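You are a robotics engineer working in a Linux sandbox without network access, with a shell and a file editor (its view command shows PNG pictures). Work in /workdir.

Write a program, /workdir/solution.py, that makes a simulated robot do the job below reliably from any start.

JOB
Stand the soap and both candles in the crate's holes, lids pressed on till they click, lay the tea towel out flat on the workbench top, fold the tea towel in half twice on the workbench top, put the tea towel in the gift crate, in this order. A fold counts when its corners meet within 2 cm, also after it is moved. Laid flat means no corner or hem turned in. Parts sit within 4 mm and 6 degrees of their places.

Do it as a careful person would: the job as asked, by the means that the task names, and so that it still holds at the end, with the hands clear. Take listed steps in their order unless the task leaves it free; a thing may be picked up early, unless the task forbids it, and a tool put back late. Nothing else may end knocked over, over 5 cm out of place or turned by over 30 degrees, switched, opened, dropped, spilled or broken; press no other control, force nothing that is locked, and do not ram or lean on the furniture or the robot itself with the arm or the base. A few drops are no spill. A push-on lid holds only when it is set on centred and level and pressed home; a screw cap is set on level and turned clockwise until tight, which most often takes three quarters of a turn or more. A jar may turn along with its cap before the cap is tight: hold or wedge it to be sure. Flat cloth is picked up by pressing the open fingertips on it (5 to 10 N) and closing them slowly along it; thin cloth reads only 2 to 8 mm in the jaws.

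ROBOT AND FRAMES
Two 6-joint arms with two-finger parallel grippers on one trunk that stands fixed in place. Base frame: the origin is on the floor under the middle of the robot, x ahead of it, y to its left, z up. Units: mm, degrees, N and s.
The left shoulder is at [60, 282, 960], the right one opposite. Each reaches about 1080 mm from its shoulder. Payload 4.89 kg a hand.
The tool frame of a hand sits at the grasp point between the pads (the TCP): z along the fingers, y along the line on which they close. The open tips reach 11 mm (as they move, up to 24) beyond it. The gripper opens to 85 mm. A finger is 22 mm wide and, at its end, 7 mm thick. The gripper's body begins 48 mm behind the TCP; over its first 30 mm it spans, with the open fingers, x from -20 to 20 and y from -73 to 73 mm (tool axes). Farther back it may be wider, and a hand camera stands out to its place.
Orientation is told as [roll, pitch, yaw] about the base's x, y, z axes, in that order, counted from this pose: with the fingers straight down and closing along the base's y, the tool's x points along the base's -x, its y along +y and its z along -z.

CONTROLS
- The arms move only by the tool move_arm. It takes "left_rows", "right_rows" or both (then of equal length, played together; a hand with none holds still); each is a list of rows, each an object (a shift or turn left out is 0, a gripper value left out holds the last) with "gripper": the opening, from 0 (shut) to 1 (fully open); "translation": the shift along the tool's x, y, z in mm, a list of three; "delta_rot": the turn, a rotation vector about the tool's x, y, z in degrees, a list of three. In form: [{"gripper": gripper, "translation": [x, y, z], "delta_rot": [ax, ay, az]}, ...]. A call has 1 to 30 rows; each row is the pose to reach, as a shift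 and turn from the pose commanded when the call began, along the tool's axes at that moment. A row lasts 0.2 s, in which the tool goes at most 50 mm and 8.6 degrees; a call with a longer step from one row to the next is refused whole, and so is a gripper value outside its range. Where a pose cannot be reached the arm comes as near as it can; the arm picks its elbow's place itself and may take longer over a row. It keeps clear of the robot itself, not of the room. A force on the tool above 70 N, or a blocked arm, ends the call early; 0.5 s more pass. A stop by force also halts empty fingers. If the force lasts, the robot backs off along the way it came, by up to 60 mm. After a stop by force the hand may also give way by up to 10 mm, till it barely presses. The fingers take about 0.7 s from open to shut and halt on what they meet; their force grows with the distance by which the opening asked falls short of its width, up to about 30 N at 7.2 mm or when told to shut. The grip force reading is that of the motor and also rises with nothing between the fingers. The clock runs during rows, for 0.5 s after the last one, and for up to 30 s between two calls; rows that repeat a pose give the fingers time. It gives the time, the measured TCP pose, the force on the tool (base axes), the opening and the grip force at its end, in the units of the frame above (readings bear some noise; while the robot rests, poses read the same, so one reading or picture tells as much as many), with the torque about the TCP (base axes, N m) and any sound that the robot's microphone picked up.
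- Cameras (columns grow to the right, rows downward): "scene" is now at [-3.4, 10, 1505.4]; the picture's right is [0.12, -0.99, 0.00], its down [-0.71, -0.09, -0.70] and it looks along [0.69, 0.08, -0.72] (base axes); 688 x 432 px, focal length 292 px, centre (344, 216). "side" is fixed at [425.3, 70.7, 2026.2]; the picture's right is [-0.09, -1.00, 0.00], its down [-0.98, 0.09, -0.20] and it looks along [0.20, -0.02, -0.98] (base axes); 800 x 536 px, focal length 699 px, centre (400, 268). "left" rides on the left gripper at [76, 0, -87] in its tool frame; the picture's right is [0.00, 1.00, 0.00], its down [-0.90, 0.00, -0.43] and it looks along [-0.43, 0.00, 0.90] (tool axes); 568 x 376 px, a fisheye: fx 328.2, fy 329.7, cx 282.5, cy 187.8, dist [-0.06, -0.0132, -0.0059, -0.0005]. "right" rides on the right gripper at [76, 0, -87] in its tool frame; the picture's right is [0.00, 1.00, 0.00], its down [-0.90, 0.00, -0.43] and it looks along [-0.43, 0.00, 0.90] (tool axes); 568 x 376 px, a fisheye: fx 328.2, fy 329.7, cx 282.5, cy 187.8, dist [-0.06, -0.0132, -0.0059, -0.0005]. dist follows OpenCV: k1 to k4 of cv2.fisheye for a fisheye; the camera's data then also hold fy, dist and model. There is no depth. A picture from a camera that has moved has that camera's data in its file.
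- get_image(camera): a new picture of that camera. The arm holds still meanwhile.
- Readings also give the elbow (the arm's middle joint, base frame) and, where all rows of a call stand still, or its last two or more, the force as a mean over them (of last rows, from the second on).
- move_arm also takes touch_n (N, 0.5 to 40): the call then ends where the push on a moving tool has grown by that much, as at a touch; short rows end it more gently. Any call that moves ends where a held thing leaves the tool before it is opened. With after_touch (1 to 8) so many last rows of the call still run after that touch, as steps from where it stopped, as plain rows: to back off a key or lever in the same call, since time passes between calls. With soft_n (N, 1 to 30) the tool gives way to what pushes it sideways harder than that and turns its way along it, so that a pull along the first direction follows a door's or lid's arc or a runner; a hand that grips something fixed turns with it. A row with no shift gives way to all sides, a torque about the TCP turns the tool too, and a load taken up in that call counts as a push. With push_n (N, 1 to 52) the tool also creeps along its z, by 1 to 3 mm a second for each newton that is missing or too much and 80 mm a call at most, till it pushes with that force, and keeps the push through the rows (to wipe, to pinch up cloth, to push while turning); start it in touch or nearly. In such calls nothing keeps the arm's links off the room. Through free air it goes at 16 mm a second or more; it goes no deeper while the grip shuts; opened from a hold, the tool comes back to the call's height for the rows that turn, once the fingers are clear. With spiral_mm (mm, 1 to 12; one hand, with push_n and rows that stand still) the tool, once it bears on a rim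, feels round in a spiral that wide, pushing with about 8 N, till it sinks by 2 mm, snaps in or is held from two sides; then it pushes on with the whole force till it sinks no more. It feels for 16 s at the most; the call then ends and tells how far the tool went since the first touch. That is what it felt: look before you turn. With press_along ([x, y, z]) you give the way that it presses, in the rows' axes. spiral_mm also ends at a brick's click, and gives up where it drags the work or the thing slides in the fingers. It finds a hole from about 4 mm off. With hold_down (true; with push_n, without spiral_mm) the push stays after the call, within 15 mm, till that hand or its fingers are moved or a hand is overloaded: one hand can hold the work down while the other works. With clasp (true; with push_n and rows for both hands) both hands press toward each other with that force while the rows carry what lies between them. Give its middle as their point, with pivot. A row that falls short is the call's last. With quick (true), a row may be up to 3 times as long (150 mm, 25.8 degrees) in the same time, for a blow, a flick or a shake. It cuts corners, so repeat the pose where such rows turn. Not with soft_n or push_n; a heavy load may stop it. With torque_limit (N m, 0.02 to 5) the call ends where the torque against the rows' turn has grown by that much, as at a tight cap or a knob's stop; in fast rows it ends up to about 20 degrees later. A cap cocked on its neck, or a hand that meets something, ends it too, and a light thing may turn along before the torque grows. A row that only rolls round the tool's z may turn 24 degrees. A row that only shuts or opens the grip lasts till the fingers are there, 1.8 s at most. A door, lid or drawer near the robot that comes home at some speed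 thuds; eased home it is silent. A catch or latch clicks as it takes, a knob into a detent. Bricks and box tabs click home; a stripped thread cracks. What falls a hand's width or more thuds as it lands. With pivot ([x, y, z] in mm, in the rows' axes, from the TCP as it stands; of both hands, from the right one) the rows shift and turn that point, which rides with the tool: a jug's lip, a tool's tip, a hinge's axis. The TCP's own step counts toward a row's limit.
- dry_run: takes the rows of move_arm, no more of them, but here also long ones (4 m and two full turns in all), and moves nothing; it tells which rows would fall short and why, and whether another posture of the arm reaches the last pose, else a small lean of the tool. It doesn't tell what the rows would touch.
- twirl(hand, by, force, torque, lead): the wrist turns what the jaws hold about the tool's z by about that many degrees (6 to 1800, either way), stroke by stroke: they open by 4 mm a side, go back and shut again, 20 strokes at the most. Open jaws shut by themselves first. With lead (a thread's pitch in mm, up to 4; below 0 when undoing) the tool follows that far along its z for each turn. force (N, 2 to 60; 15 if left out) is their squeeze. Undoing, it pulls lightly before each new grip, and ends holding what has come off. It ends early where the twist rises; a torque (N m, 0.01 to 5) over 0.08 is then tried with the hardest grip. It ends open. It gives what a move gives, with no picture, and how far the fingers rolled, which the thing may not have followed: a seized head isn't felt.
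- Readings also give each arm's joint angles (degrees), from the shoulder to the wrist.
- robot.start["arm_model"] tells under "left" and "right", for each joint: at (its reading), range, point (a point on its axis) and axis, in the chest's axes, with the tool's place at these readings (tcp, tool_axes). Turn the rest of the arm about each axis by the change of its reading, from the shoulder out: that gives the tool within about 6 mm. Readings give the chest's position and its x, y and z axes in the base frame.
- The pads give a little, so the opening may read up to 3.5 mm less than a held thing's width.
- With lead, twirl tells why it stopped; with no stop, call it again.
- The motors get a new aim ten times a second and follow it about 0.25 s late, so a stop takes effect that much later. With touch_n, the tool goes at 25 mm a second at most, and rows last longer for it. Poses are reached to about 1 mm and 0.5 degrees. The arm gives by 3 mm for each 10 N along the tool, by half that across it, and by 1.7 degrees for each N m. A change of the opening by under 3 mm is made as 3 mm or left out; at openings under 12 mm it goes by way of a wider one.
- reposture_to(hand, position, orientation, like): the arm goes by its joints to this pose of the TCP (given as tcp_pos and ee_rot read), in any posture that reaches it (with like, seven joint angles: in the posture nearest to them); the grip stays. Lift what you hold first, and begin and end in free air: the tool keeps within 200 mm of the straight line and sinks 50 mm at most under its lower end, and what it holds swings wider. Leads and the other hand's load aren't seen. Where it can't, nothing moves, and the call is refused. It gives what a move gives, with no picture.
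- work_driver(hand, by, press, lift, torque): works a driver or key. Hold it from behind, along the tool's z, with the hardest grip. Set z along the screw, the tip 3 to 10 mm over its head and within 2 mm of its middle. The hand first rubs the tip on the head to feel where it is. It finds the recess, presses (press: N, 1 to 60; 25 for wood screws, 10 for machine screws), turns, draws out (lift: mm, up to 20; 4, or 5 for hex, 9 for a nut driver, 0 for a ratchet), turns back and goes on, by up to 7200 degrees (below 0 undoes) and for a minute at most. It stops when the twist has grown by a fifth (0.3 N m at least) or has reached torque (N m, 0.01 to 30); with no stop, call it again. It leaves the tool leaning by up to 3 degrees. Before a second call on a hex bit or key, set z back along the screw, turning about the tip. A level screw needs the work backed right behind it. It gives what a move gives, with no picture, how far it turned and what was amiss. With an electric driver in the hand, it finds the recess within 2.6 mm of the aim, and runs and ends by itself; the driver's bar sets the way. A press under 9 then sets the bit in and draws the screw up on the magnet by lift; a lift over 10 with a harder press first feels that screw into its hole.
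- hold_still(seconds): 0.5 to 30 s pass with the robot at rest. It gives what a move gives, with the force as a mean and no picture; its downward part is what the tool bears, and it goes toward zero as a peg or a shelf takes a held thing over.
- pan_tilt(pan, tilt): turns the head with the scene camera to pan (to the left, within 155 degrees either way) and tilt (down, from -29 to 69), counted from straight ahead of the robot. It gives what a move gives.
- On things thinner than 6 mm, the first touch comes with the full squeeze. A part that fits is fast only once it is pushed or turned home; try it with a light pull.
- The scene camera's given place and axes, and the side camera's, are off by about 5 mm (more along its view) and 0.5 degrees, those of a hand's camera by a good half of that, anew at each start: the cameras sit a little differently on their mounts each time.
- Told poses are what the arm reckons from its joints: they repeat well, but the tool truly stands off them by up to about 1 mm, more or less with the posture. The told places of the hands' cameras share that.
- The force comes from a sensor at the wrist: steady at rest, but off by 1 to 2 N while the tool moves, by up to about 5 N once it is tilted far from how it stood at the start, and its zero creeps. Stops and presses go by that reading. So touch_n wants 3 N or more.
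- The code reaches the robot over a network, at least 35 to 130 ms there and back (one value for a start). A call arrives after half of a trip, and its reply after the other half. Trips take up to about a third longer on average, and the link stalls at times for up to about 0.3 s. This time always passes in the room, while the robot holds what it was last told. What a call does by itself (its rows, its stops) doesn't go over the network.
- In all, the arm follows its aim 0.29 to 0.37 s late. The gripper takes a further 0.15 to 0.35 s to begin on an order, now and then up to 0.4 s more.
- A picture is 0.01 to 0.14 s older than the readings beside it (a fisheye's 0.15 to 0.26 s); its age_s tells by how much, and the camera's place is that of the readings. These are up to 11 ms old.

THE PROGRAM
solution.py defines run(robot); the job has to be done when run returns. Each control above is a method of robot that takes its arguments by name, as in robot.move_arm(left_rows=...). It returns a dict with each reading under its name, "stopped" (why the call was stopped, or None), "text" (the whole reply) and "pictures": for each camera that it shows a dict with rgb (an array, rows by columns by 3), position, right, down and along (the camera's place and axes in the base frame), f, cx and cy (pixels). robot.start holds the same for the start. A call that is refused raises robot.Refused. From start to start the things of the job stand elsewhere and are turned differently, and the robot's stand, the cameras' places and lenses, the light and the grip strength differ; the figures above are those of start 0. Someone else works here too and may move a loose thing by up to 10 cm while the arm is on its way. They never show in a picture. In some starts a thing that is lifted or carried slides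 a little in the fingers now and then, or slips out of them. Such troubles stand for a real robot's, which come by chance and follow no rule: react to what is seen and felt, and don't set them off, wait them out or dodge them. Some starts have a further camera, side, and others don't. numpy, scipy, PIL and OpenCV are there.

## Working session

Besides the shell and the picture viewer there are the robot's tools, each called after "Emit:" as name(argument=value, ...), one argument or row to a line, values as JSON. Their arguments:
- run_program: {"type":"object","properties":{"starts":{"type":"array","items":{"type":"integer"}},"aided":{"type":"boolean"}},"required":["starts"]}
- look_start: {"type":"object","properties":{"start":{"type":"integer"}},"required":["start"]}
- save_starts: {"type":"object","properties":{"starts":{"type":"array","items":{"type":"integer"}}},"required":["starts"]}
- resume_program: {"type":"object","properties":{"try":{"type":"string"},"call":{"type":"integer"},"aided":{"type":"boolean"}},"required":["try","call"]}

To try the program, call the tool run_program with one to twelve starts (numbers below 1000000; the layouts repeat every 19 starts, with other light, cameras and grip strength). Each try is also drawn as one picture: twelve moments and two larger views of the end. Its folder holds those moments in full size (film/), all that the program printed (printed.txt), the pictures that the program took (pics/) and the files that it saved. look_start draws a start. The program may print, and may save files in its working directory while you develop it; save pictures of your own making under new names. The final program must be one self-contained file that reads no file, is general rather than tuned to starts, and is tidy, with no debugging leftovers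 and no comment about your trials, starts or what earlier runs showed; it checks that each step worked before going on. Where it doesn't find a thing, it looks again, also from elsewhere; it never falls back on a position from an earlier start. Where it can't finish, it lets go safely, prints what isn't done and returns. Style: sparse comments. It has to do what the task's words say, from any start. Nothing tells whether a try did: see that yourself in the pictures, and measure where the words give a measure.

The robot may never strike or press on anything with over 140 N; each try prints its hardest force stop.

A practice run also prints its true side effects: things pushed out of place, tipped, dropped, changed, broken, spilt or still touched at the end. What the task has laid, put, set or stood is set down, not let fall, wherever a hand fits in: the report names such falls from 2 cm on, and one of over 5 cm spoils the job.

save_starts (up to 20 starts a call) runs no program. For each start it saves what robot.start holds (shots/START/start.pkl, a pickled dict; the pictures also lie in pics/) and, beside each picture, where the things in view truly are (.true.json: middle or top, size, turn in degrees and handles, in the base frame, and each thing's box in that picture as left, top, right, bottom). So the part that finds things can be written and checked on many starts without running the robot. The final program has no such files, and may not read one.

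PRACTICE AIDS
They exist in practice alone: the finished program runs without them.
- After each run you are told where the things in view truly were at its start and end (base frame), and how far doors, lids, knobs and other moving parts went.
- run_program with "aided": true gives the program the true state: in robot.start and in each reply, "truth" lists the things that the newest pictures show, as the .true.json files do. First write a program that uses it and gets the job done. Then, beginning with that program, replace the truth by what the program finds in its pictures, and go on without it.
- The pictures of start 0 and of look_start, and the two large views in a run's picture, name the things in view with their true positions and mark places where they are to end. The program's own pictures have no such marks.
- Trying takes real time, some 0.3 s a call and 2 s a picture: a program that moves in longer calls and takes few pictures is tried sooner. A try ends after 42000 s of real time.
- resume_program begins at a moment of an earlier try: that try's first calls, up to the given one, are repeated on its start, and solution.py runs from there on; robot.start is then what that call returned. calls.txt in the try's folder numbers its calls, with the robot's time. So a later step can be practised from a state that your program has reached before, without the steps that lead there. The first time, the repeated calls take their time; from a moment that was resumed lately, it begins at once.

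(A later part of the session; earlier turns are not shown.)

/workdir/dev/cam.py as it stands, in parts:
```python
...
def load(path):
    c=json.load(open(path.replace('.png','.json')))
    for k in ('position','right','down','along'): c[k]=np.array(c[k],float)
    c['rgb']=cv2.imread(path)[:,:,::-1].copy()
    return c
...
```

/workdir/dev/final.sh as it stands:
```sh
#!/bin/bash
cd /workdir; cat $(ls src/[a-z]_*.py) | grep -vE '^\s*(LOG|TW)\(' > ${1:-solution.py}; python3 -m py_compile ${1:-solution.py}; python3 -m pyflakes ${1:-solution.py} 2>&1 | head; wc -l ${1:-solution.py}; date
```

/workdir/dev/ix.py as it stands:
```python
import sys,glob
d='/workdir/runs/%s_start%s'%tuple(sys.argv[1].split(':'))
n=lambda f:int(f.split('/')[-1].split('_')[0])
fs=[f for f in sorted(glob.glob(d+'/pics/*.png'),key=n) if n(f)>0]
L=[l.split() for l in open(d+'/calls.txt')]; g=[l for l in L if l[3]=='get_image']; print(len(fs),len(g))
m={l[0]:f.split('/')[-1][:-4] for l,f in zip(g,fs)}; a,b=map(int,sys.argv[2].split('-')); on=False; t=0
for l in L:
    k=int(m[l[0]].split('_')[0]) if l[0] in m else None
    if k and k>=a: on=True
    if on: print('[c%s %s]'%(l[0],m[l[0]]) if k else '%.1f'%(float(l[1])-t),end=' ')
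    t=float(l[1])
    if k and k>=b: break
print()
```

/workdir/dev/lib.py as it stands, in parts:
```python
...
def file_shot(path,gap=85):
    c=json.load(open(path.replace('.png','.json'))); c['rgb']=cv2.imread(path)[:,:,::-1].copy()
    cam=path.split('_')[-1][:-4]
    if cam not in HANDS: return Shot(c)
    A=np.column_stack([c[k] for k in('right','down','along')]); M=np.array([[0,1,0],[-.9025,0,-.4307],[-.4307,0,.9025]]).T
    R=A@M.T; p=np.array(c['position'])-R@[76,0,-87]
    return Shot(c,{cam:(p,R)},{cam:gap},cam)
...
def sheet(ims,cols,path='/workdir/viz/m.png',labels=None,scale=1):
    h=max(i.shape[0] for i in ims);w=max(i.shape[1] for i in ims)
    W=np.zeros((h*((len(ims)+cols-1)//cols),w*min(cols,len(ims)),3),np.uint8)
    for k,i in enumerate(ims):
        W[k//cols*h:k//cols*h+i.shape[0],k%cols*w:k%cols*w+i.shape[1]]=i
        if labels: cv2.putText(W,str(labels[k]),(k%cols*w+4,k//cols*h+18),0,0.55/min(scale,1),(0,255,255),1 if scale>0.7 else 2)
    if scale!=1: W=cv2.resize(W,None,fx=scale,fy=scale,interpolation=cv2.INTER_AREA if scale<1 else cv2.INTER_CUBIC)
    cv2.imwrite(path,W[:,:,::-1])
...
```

View /workdir/viz/m.png

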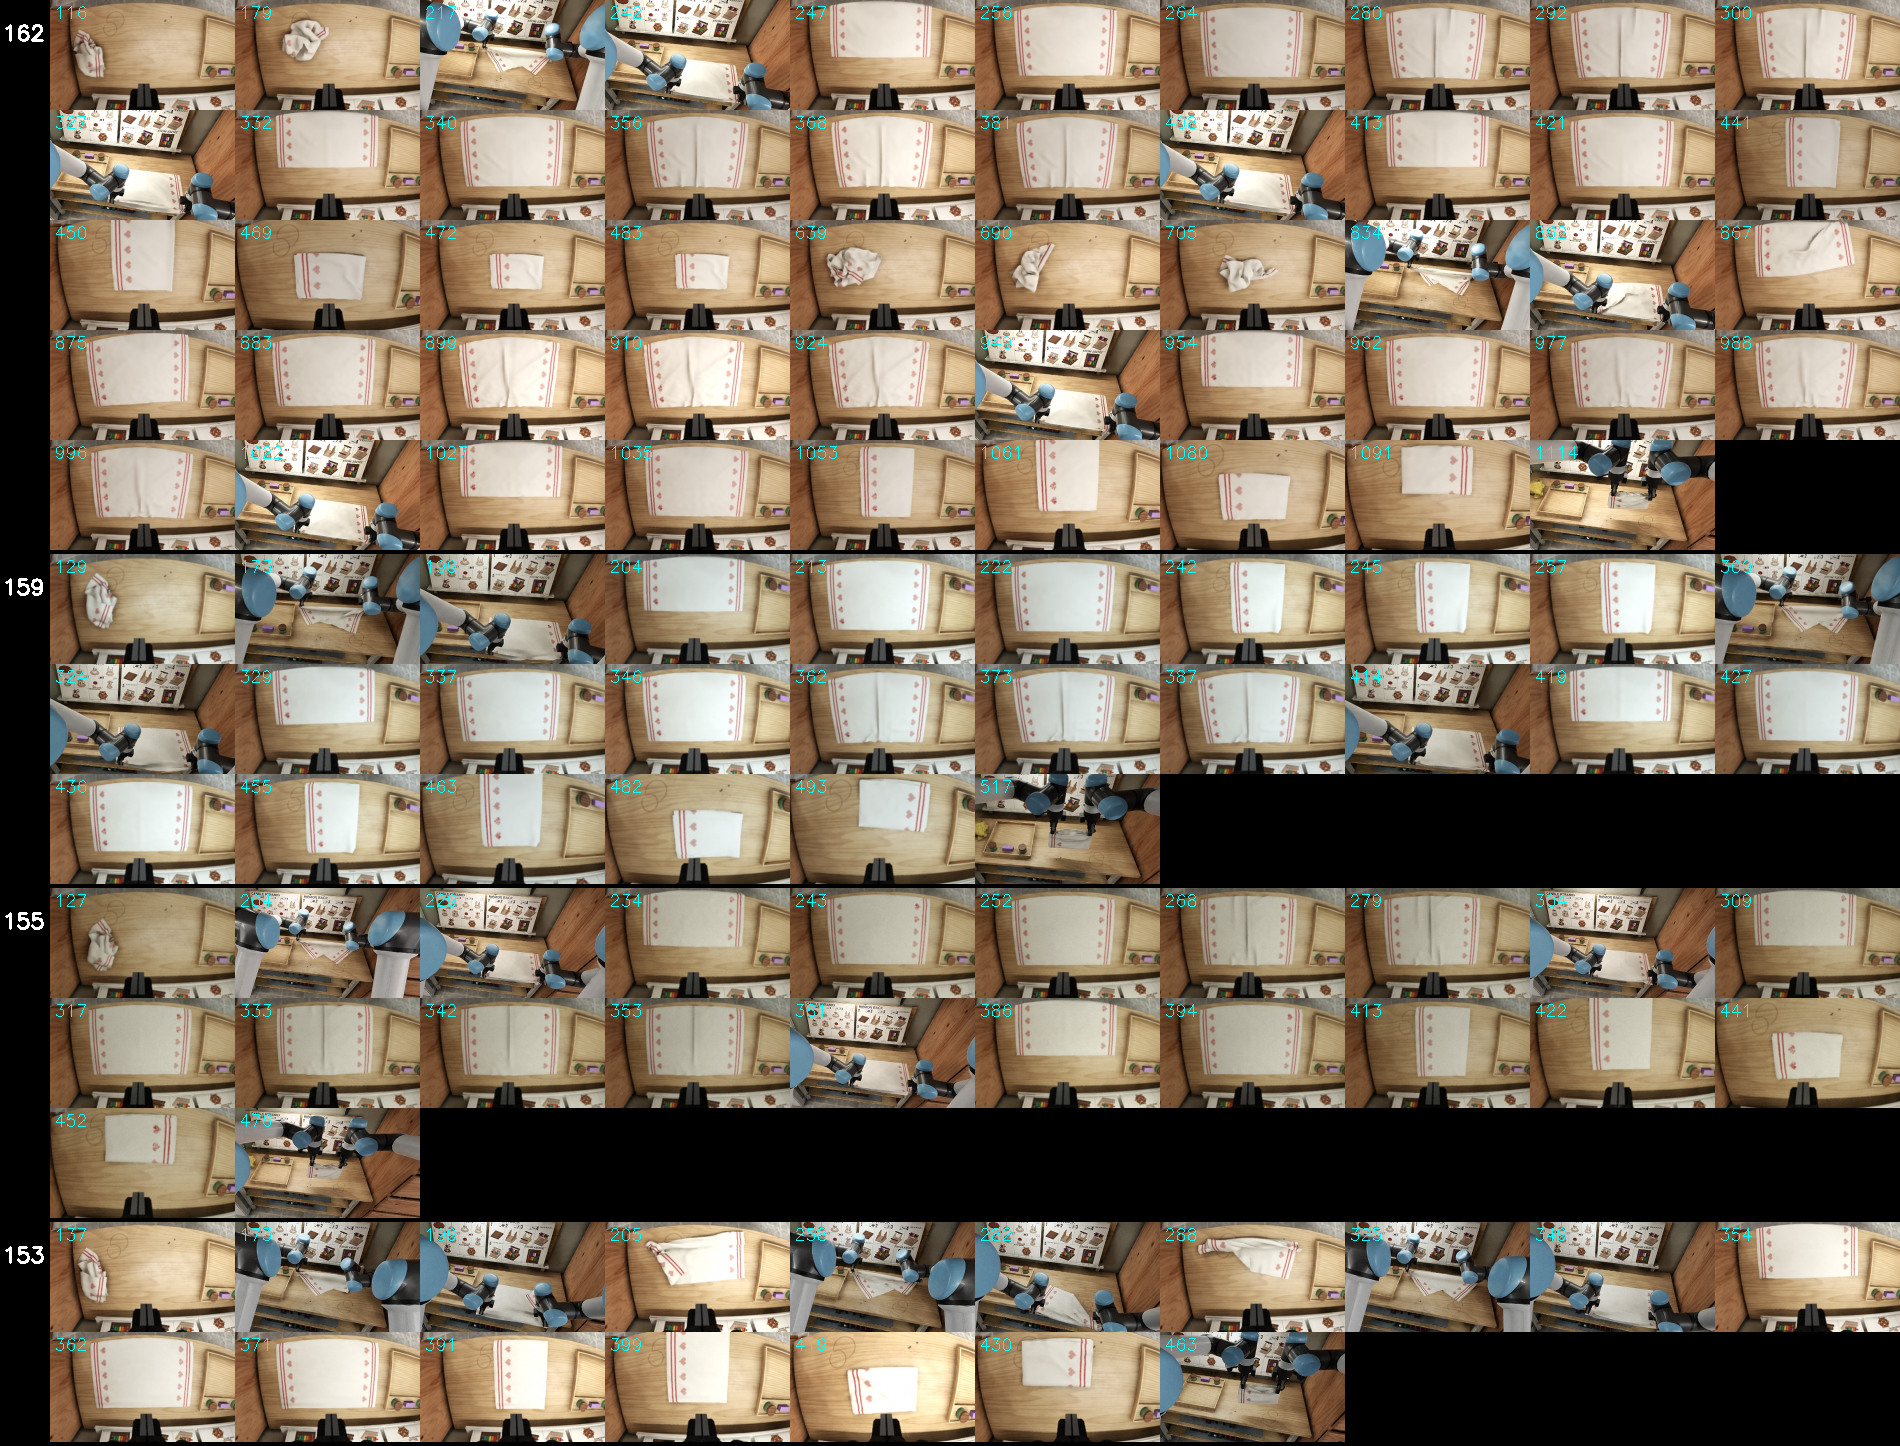

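View /workdir/viz/m2.png

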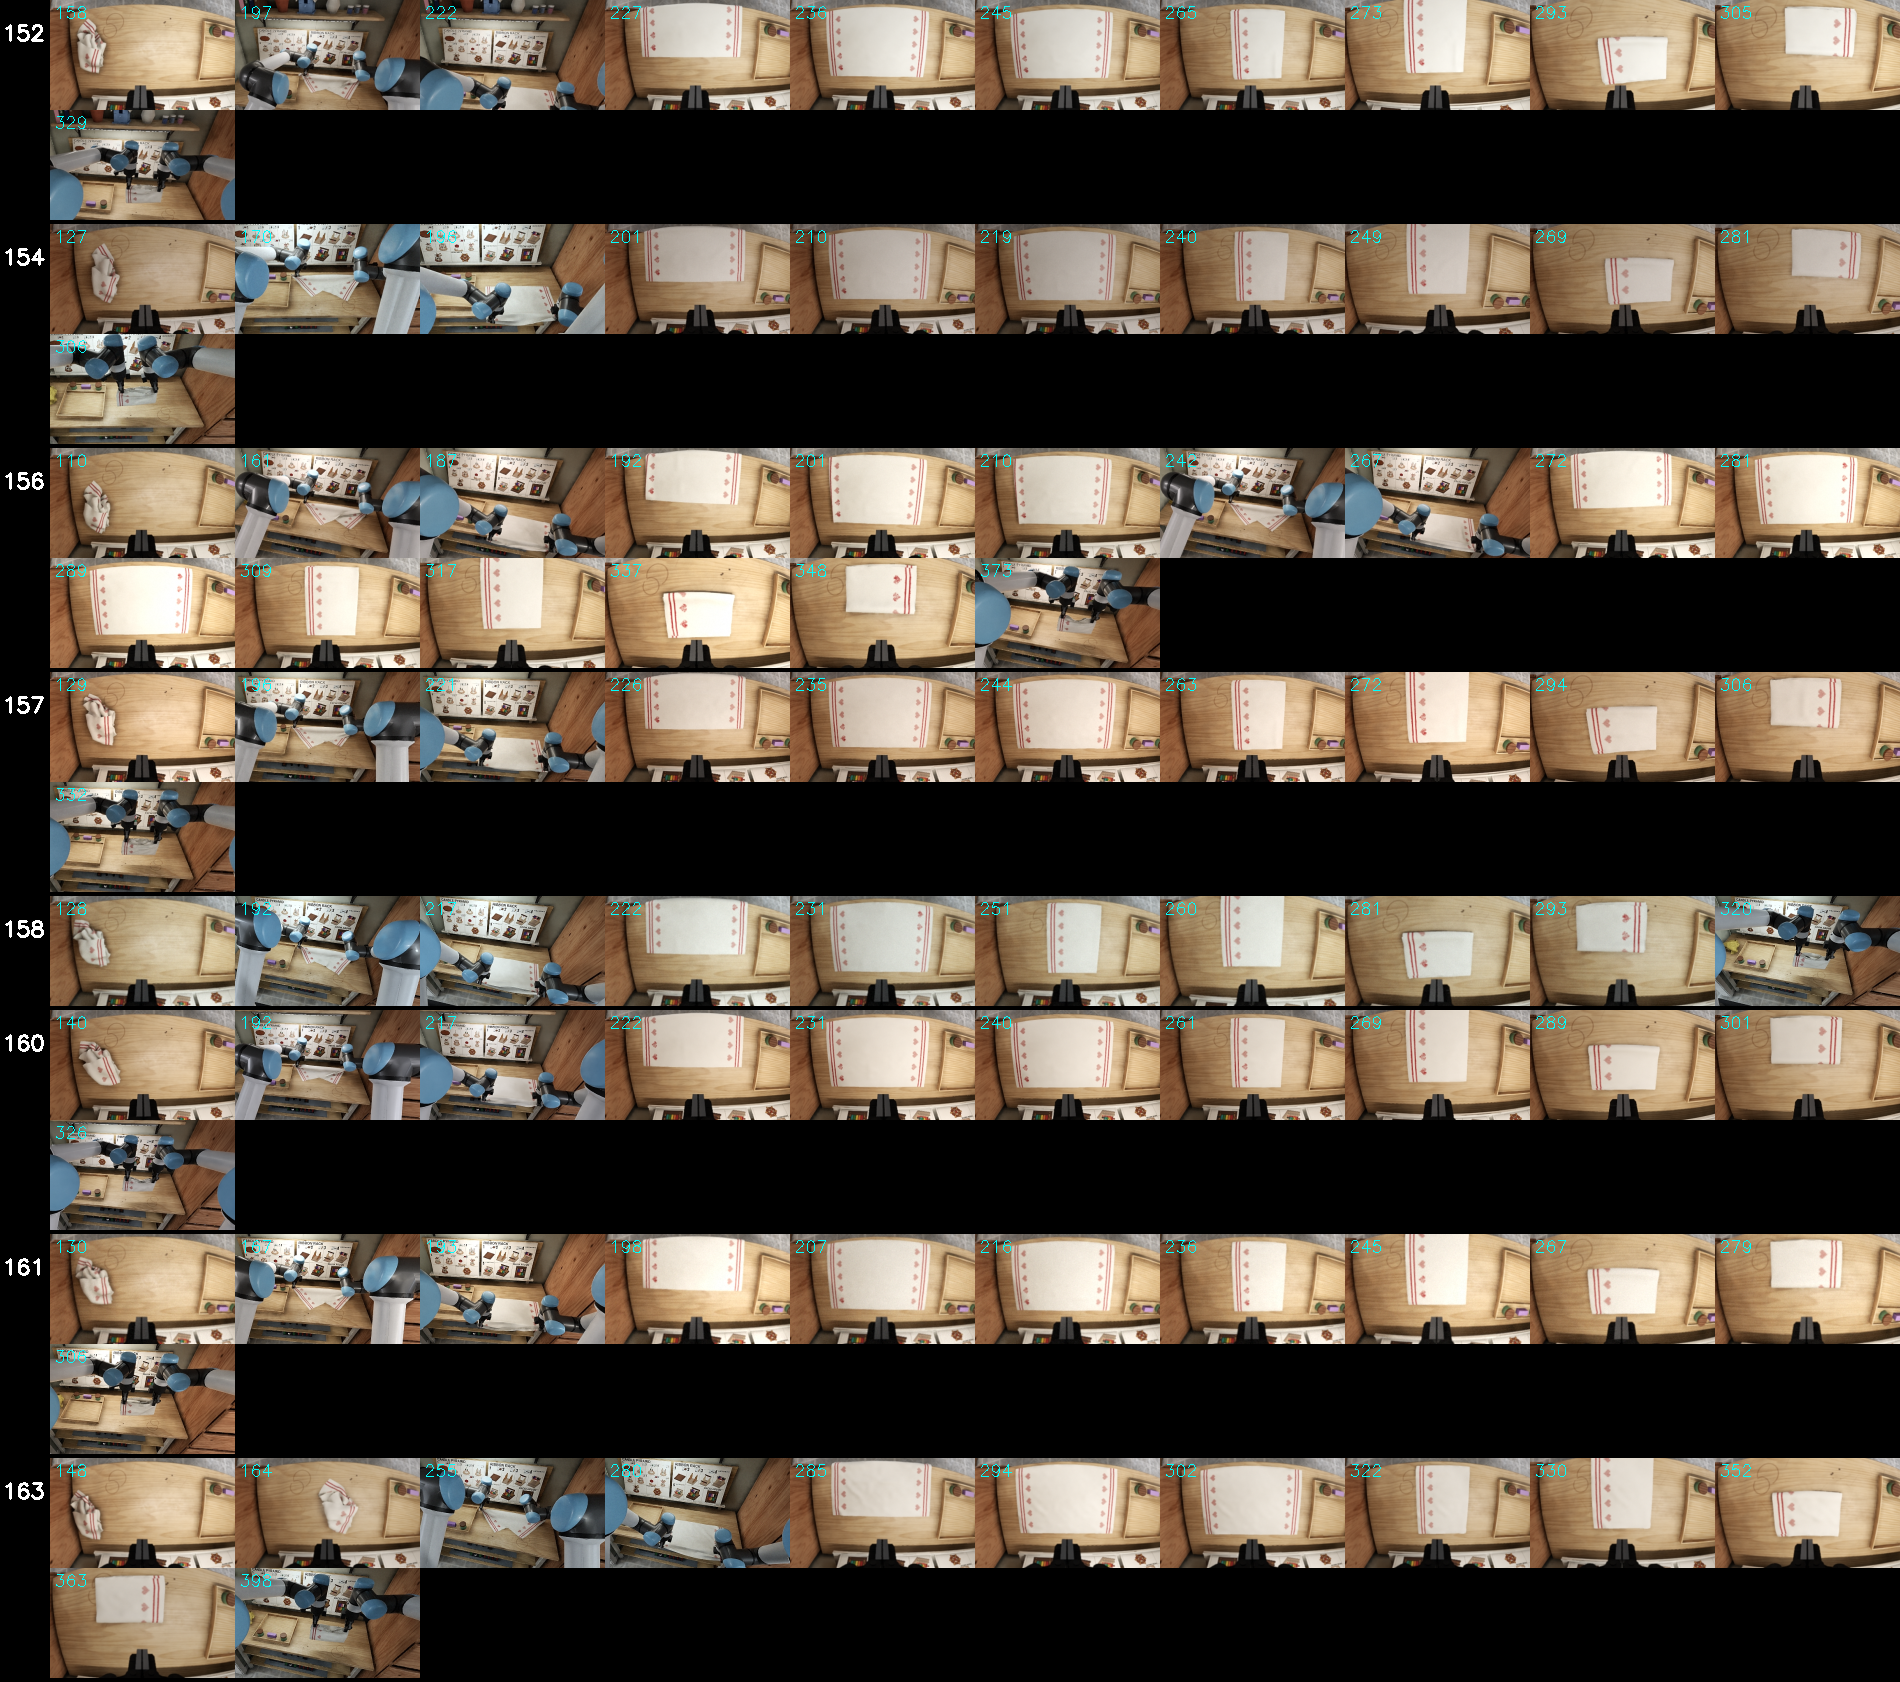

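```bash
cd /workdir; export PYTHONPATH=dev:$PYTHONPATH; python3 - <<'EOF'
from lib import *
n=lambda f:int(f.split('/')[-1].split('_')[0])
first={152:158,153:137,154:127,155:127,156:110,157:129,158:128,159:129,160:140,161:130,162:116,163:148}
rows={}
for s,e in first.items():
    fs=[f for f in sorted(glob.glob('runs/080_start%d/pics/*left.png'%s),key=n) if 1<n(f)<e]
    low=[f for f in fs if json.load(open(f.replace('.png','.json')))['position'][2]<990]
    print(s,len(fs),'close-ups',len(low)); rows[s]=fs[3:],low
odd=[s for s in rows if len(rows[s][1])!=10]; print(odd)
ims=[];lab=[]
for s in odd:
    for f in rows[s][0]: ims.append(cv2.resize(cv2.imread(f)[:,:,::-1],None,fx=.33,fy=.33,interpolation=cv2.INTER_AREA)); lab.append('%d:%d'%(s,n(f)))
if ims: sheet(ims,10,labels=lab)
EOF
python3 dev/ix.py 080:162 483-840 | cut -c1-2500
```

```text
152 34 close-ups 17
153 25 close-ups 10
154 24 close-ups 10
155 25 close-ups 10
156 21 close-ups 10
157 24 close-ups 10
158 24 close-ups 10
159 24 close-ups 10
160 26 close-ups 10
161 25 close-ups 10
162 22 close-ups 10
163 31 close-ups 14
[152, 163]
187 187
[c430 483_right] 3.4 [c432 485_right] 1.8 1.7 8.2 1.5 1.6 1.5 2.0 7.1 1.9 5.2 4.1 [c444 498_left] 3.4 5.9 6.1 4.9 [c449 503_left] 3.8 1.2 2.0 3.2 1.6 6.0 [c456 511_right] 1.7 1.8 4.9 1.4 7.0 2.7 5.3 4.1 [c465 520_left] 3.4 5.5 6.1 5.0 [c470 525_left] 4.3 1.2 2.0 3.2 1.6 6.0 [c477 533_right] 1.7 1.7 8.4 1.5 1.6 2.2 1.3 7.1 2.7 5.1 4.1 [c489 545_left] 3.4 5.4 6.1 5.2 [c494 551_left] 4.2 1.3 2.0 2.3 1.6 5.4 [c501 558_right] 1.8 1.7 8.4 1.4 7.0 1.9 5.1 4.1 [c510 567_left] 3.4 5.0 6.1 4.4 [c515 573_left] 3.6 1.1 2.8 2.4 1.5 6.4 [c522 580_right] 1.7 1.8 9.1 1.5 1.6 1.3 7.1 3.4 4.9 4.1 [c533 591_left] 3.4 4.8 6.1 4.4 [c538 597_left] 3.5 1.2 2.8 3.2 1.6 4.5 [c545 604_right] 1.7 1.8 8.9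 1.6 1.5 1.6 1.3 6.9 1.0 5.1 4.2 [c557 616_left] 3.4 5.2 6.2 4.3 [c562 622_left] 3.6 1.1 2.6 2.4 1.5 5.4 [c569 629_right] 1.7 1.8 10.1 1.5 1.7 2.3 1.6 0.9 3.6 [c579 639_right] 5.2 [c581 641_right] 1.7 1.7 8.0 1.7 1.5 1.5 1.4 5.7 5.3 4.2 [c592 653_left] 3.4 5.3 6.1 4.4 [c597 658_left] 3.6 1.1 2.4 2.4 1.5 6.1 [c604 665_right] 1.8 1.7 6.0 1.3 7.1 2.7 5.2 4.2 [c613 674_left] 3.3 5.1 6.0 4.5 [c618 680_left] 3.5 1.2 2.8 2.2 1.5 5.8 [c625 687_right] 1.1 3.8 [c628 690_right] 1.2 3.1 [c631 693_right] 1.7 1.8 9.5 1.6 1.5 1.6 3.0 2.5 1.6 0.9 3.4 [c643 705_right] 3.4 [c645 707_right] 1.7 1.8 8.7 2.2 1.4 6.9 0.9 5.0 4.1 [c655 718_left] 3.5 5.2 6.1 4.4 [c660 723_left] 3.6 1.1 2.6 2.4 1.5 6.2 [c667 730_right] 1.7 1.7 4.1 1.3 7.0 2.8 5.0 4.2 [c676 739_left] 3.4 5.2 6.1 4.4 [c681 745_left] 3.6 1.2 2.4 3.2 1.6 6.0 [c688 752_right] 1.8 1.7 4.5 1.4 7.0 2.7 5.2 4.2 [c697 761_left] 3.4 5.2 6.1 4.4 [c702 766_left] 3.6 1.1 2.4 2.4 1.5 6.8 1.2 [c710 774_right] 1.8 1.7 9.7 1.6 1.5 1.5 1.4 7.0 4.0 5.1 4.2 [c722 787_left] 3.4 5.0 6.1 4.4 [c727 792_left] 3.6 1.1 3.1 2.3 1.6 6.6 [c734 799_right] 1.8 1.7 8.9 1.6 1.5 1.6 1.3 7.0 3.4 4.9 4.1 [c746 812_left] 3.4 4.8 6.1 4.6 [c751 817_left] 3.8 [c753 819_left] 1.8 1.7 8.7 1.6 1.5 1.6 1.1 4.9 6.8 2.9 1.0 4.1 7.1 0.9 [c768 834_scene] 1.1 1.8 2.3 1.6 4.1 [c774 840_right] 
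```

View /workdir/viz/m.png

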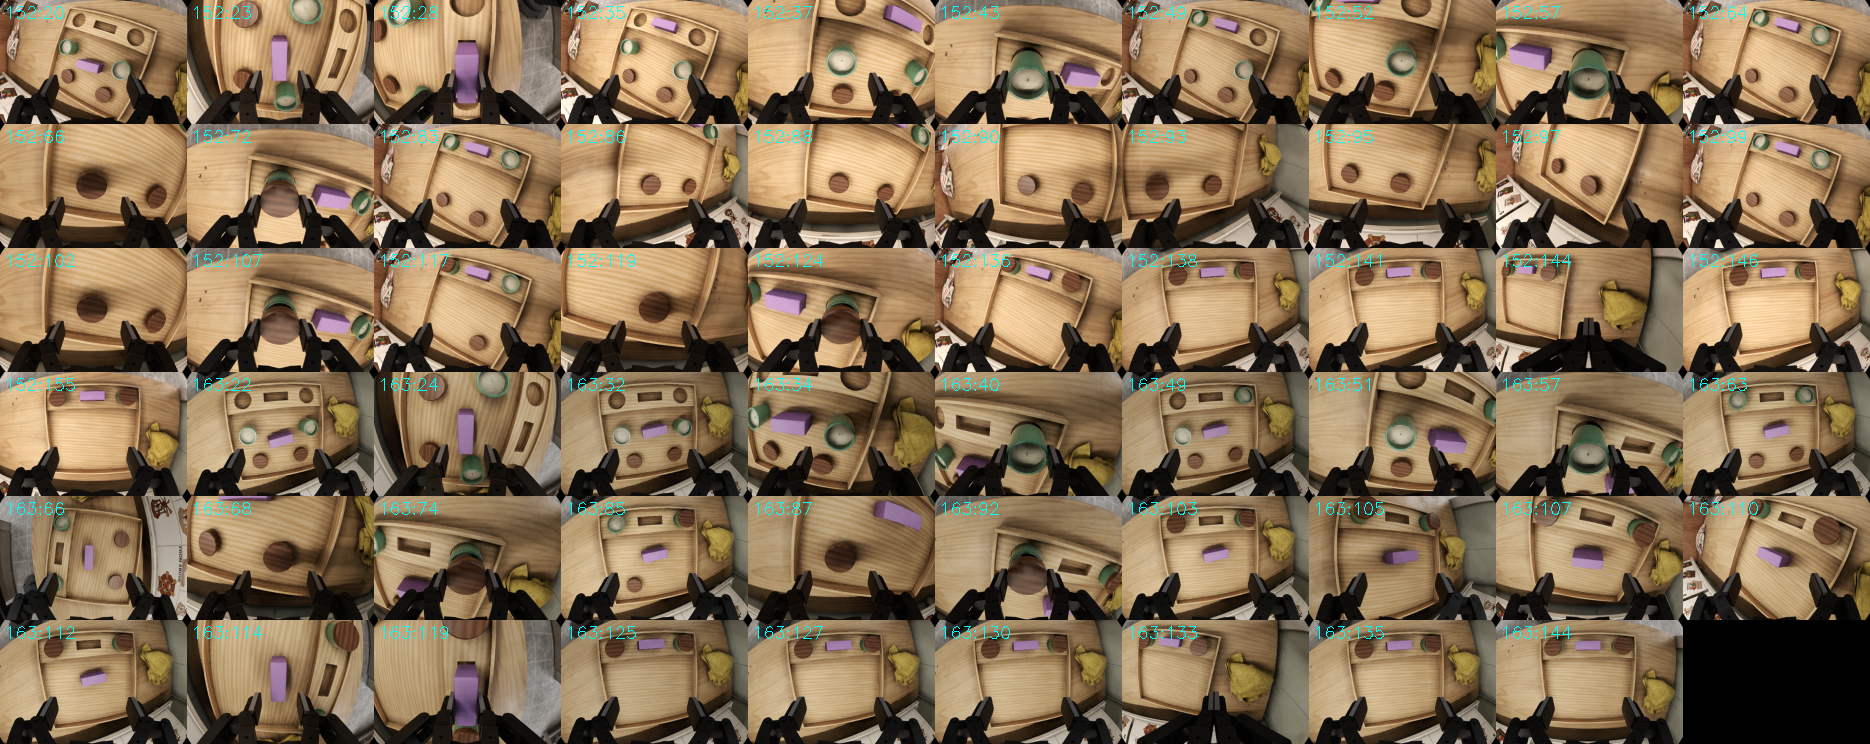

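```bash
cd /workdir; export PYTHONPATH=dev:$PYTHONPATH; python3 dev/ix.py 080:163 22-49; sed -i 's/^TIME_LIMIT = .*/TIME_LIMIT = 7200.0/' src/a_geom.py; bash dev/final.sh 2>&1 | tail -2; diff /tmp/solution_080.py solution.py; grep -nE "LOG|TW\(|open\(|imread|imwrite|pickle|truth|start ?[0-9]{1,3}\b" solution.py; grep -n "#" solution.py; grep -n "print(" solution.py; python3 -c "import solution; print(solution.run)"
```

```text
75 75
[c16 022_left] 4.1 [c18 024_left] 3.2 1.9 2.0 0.9 4.3 [c24 032_left] 2.4 [c26 034_left] 3.0 2.0 3.3 [c30 040_left] 2.3 1.9 3.1 1.5 1.2 2.7 [c37 049_left] 
2520 solution.py
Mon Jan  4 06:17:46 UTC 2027
20c20
< TIME_LIMIT = 3000.0
---
> TIME_LIMIT = 7200.0
87:# ---------------------------------------------------------------- arms
403:# ---------------------------------------------------------------- pictures
568:# ---------------------------------------------------------------- seeing the bench, the crate and the parts
886:# ---------------------------------------------------------------- the soap, the candles and their lids
1349:# ---------------------------------------------------------------- seeing the towel
1568:    # Limits for each stage, with the hems on the right.
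1685:# ---------------------------------------------------------------- handling the towel
2108:# ---------------------------------------------------------------- folding the towel
2446:# ---------------------------------------------------------------- the job
2518:            print("Stopped:", trouble)
2520:        print("Not done:", item)
<function run at 0x7ff47c4c8fe0>
```

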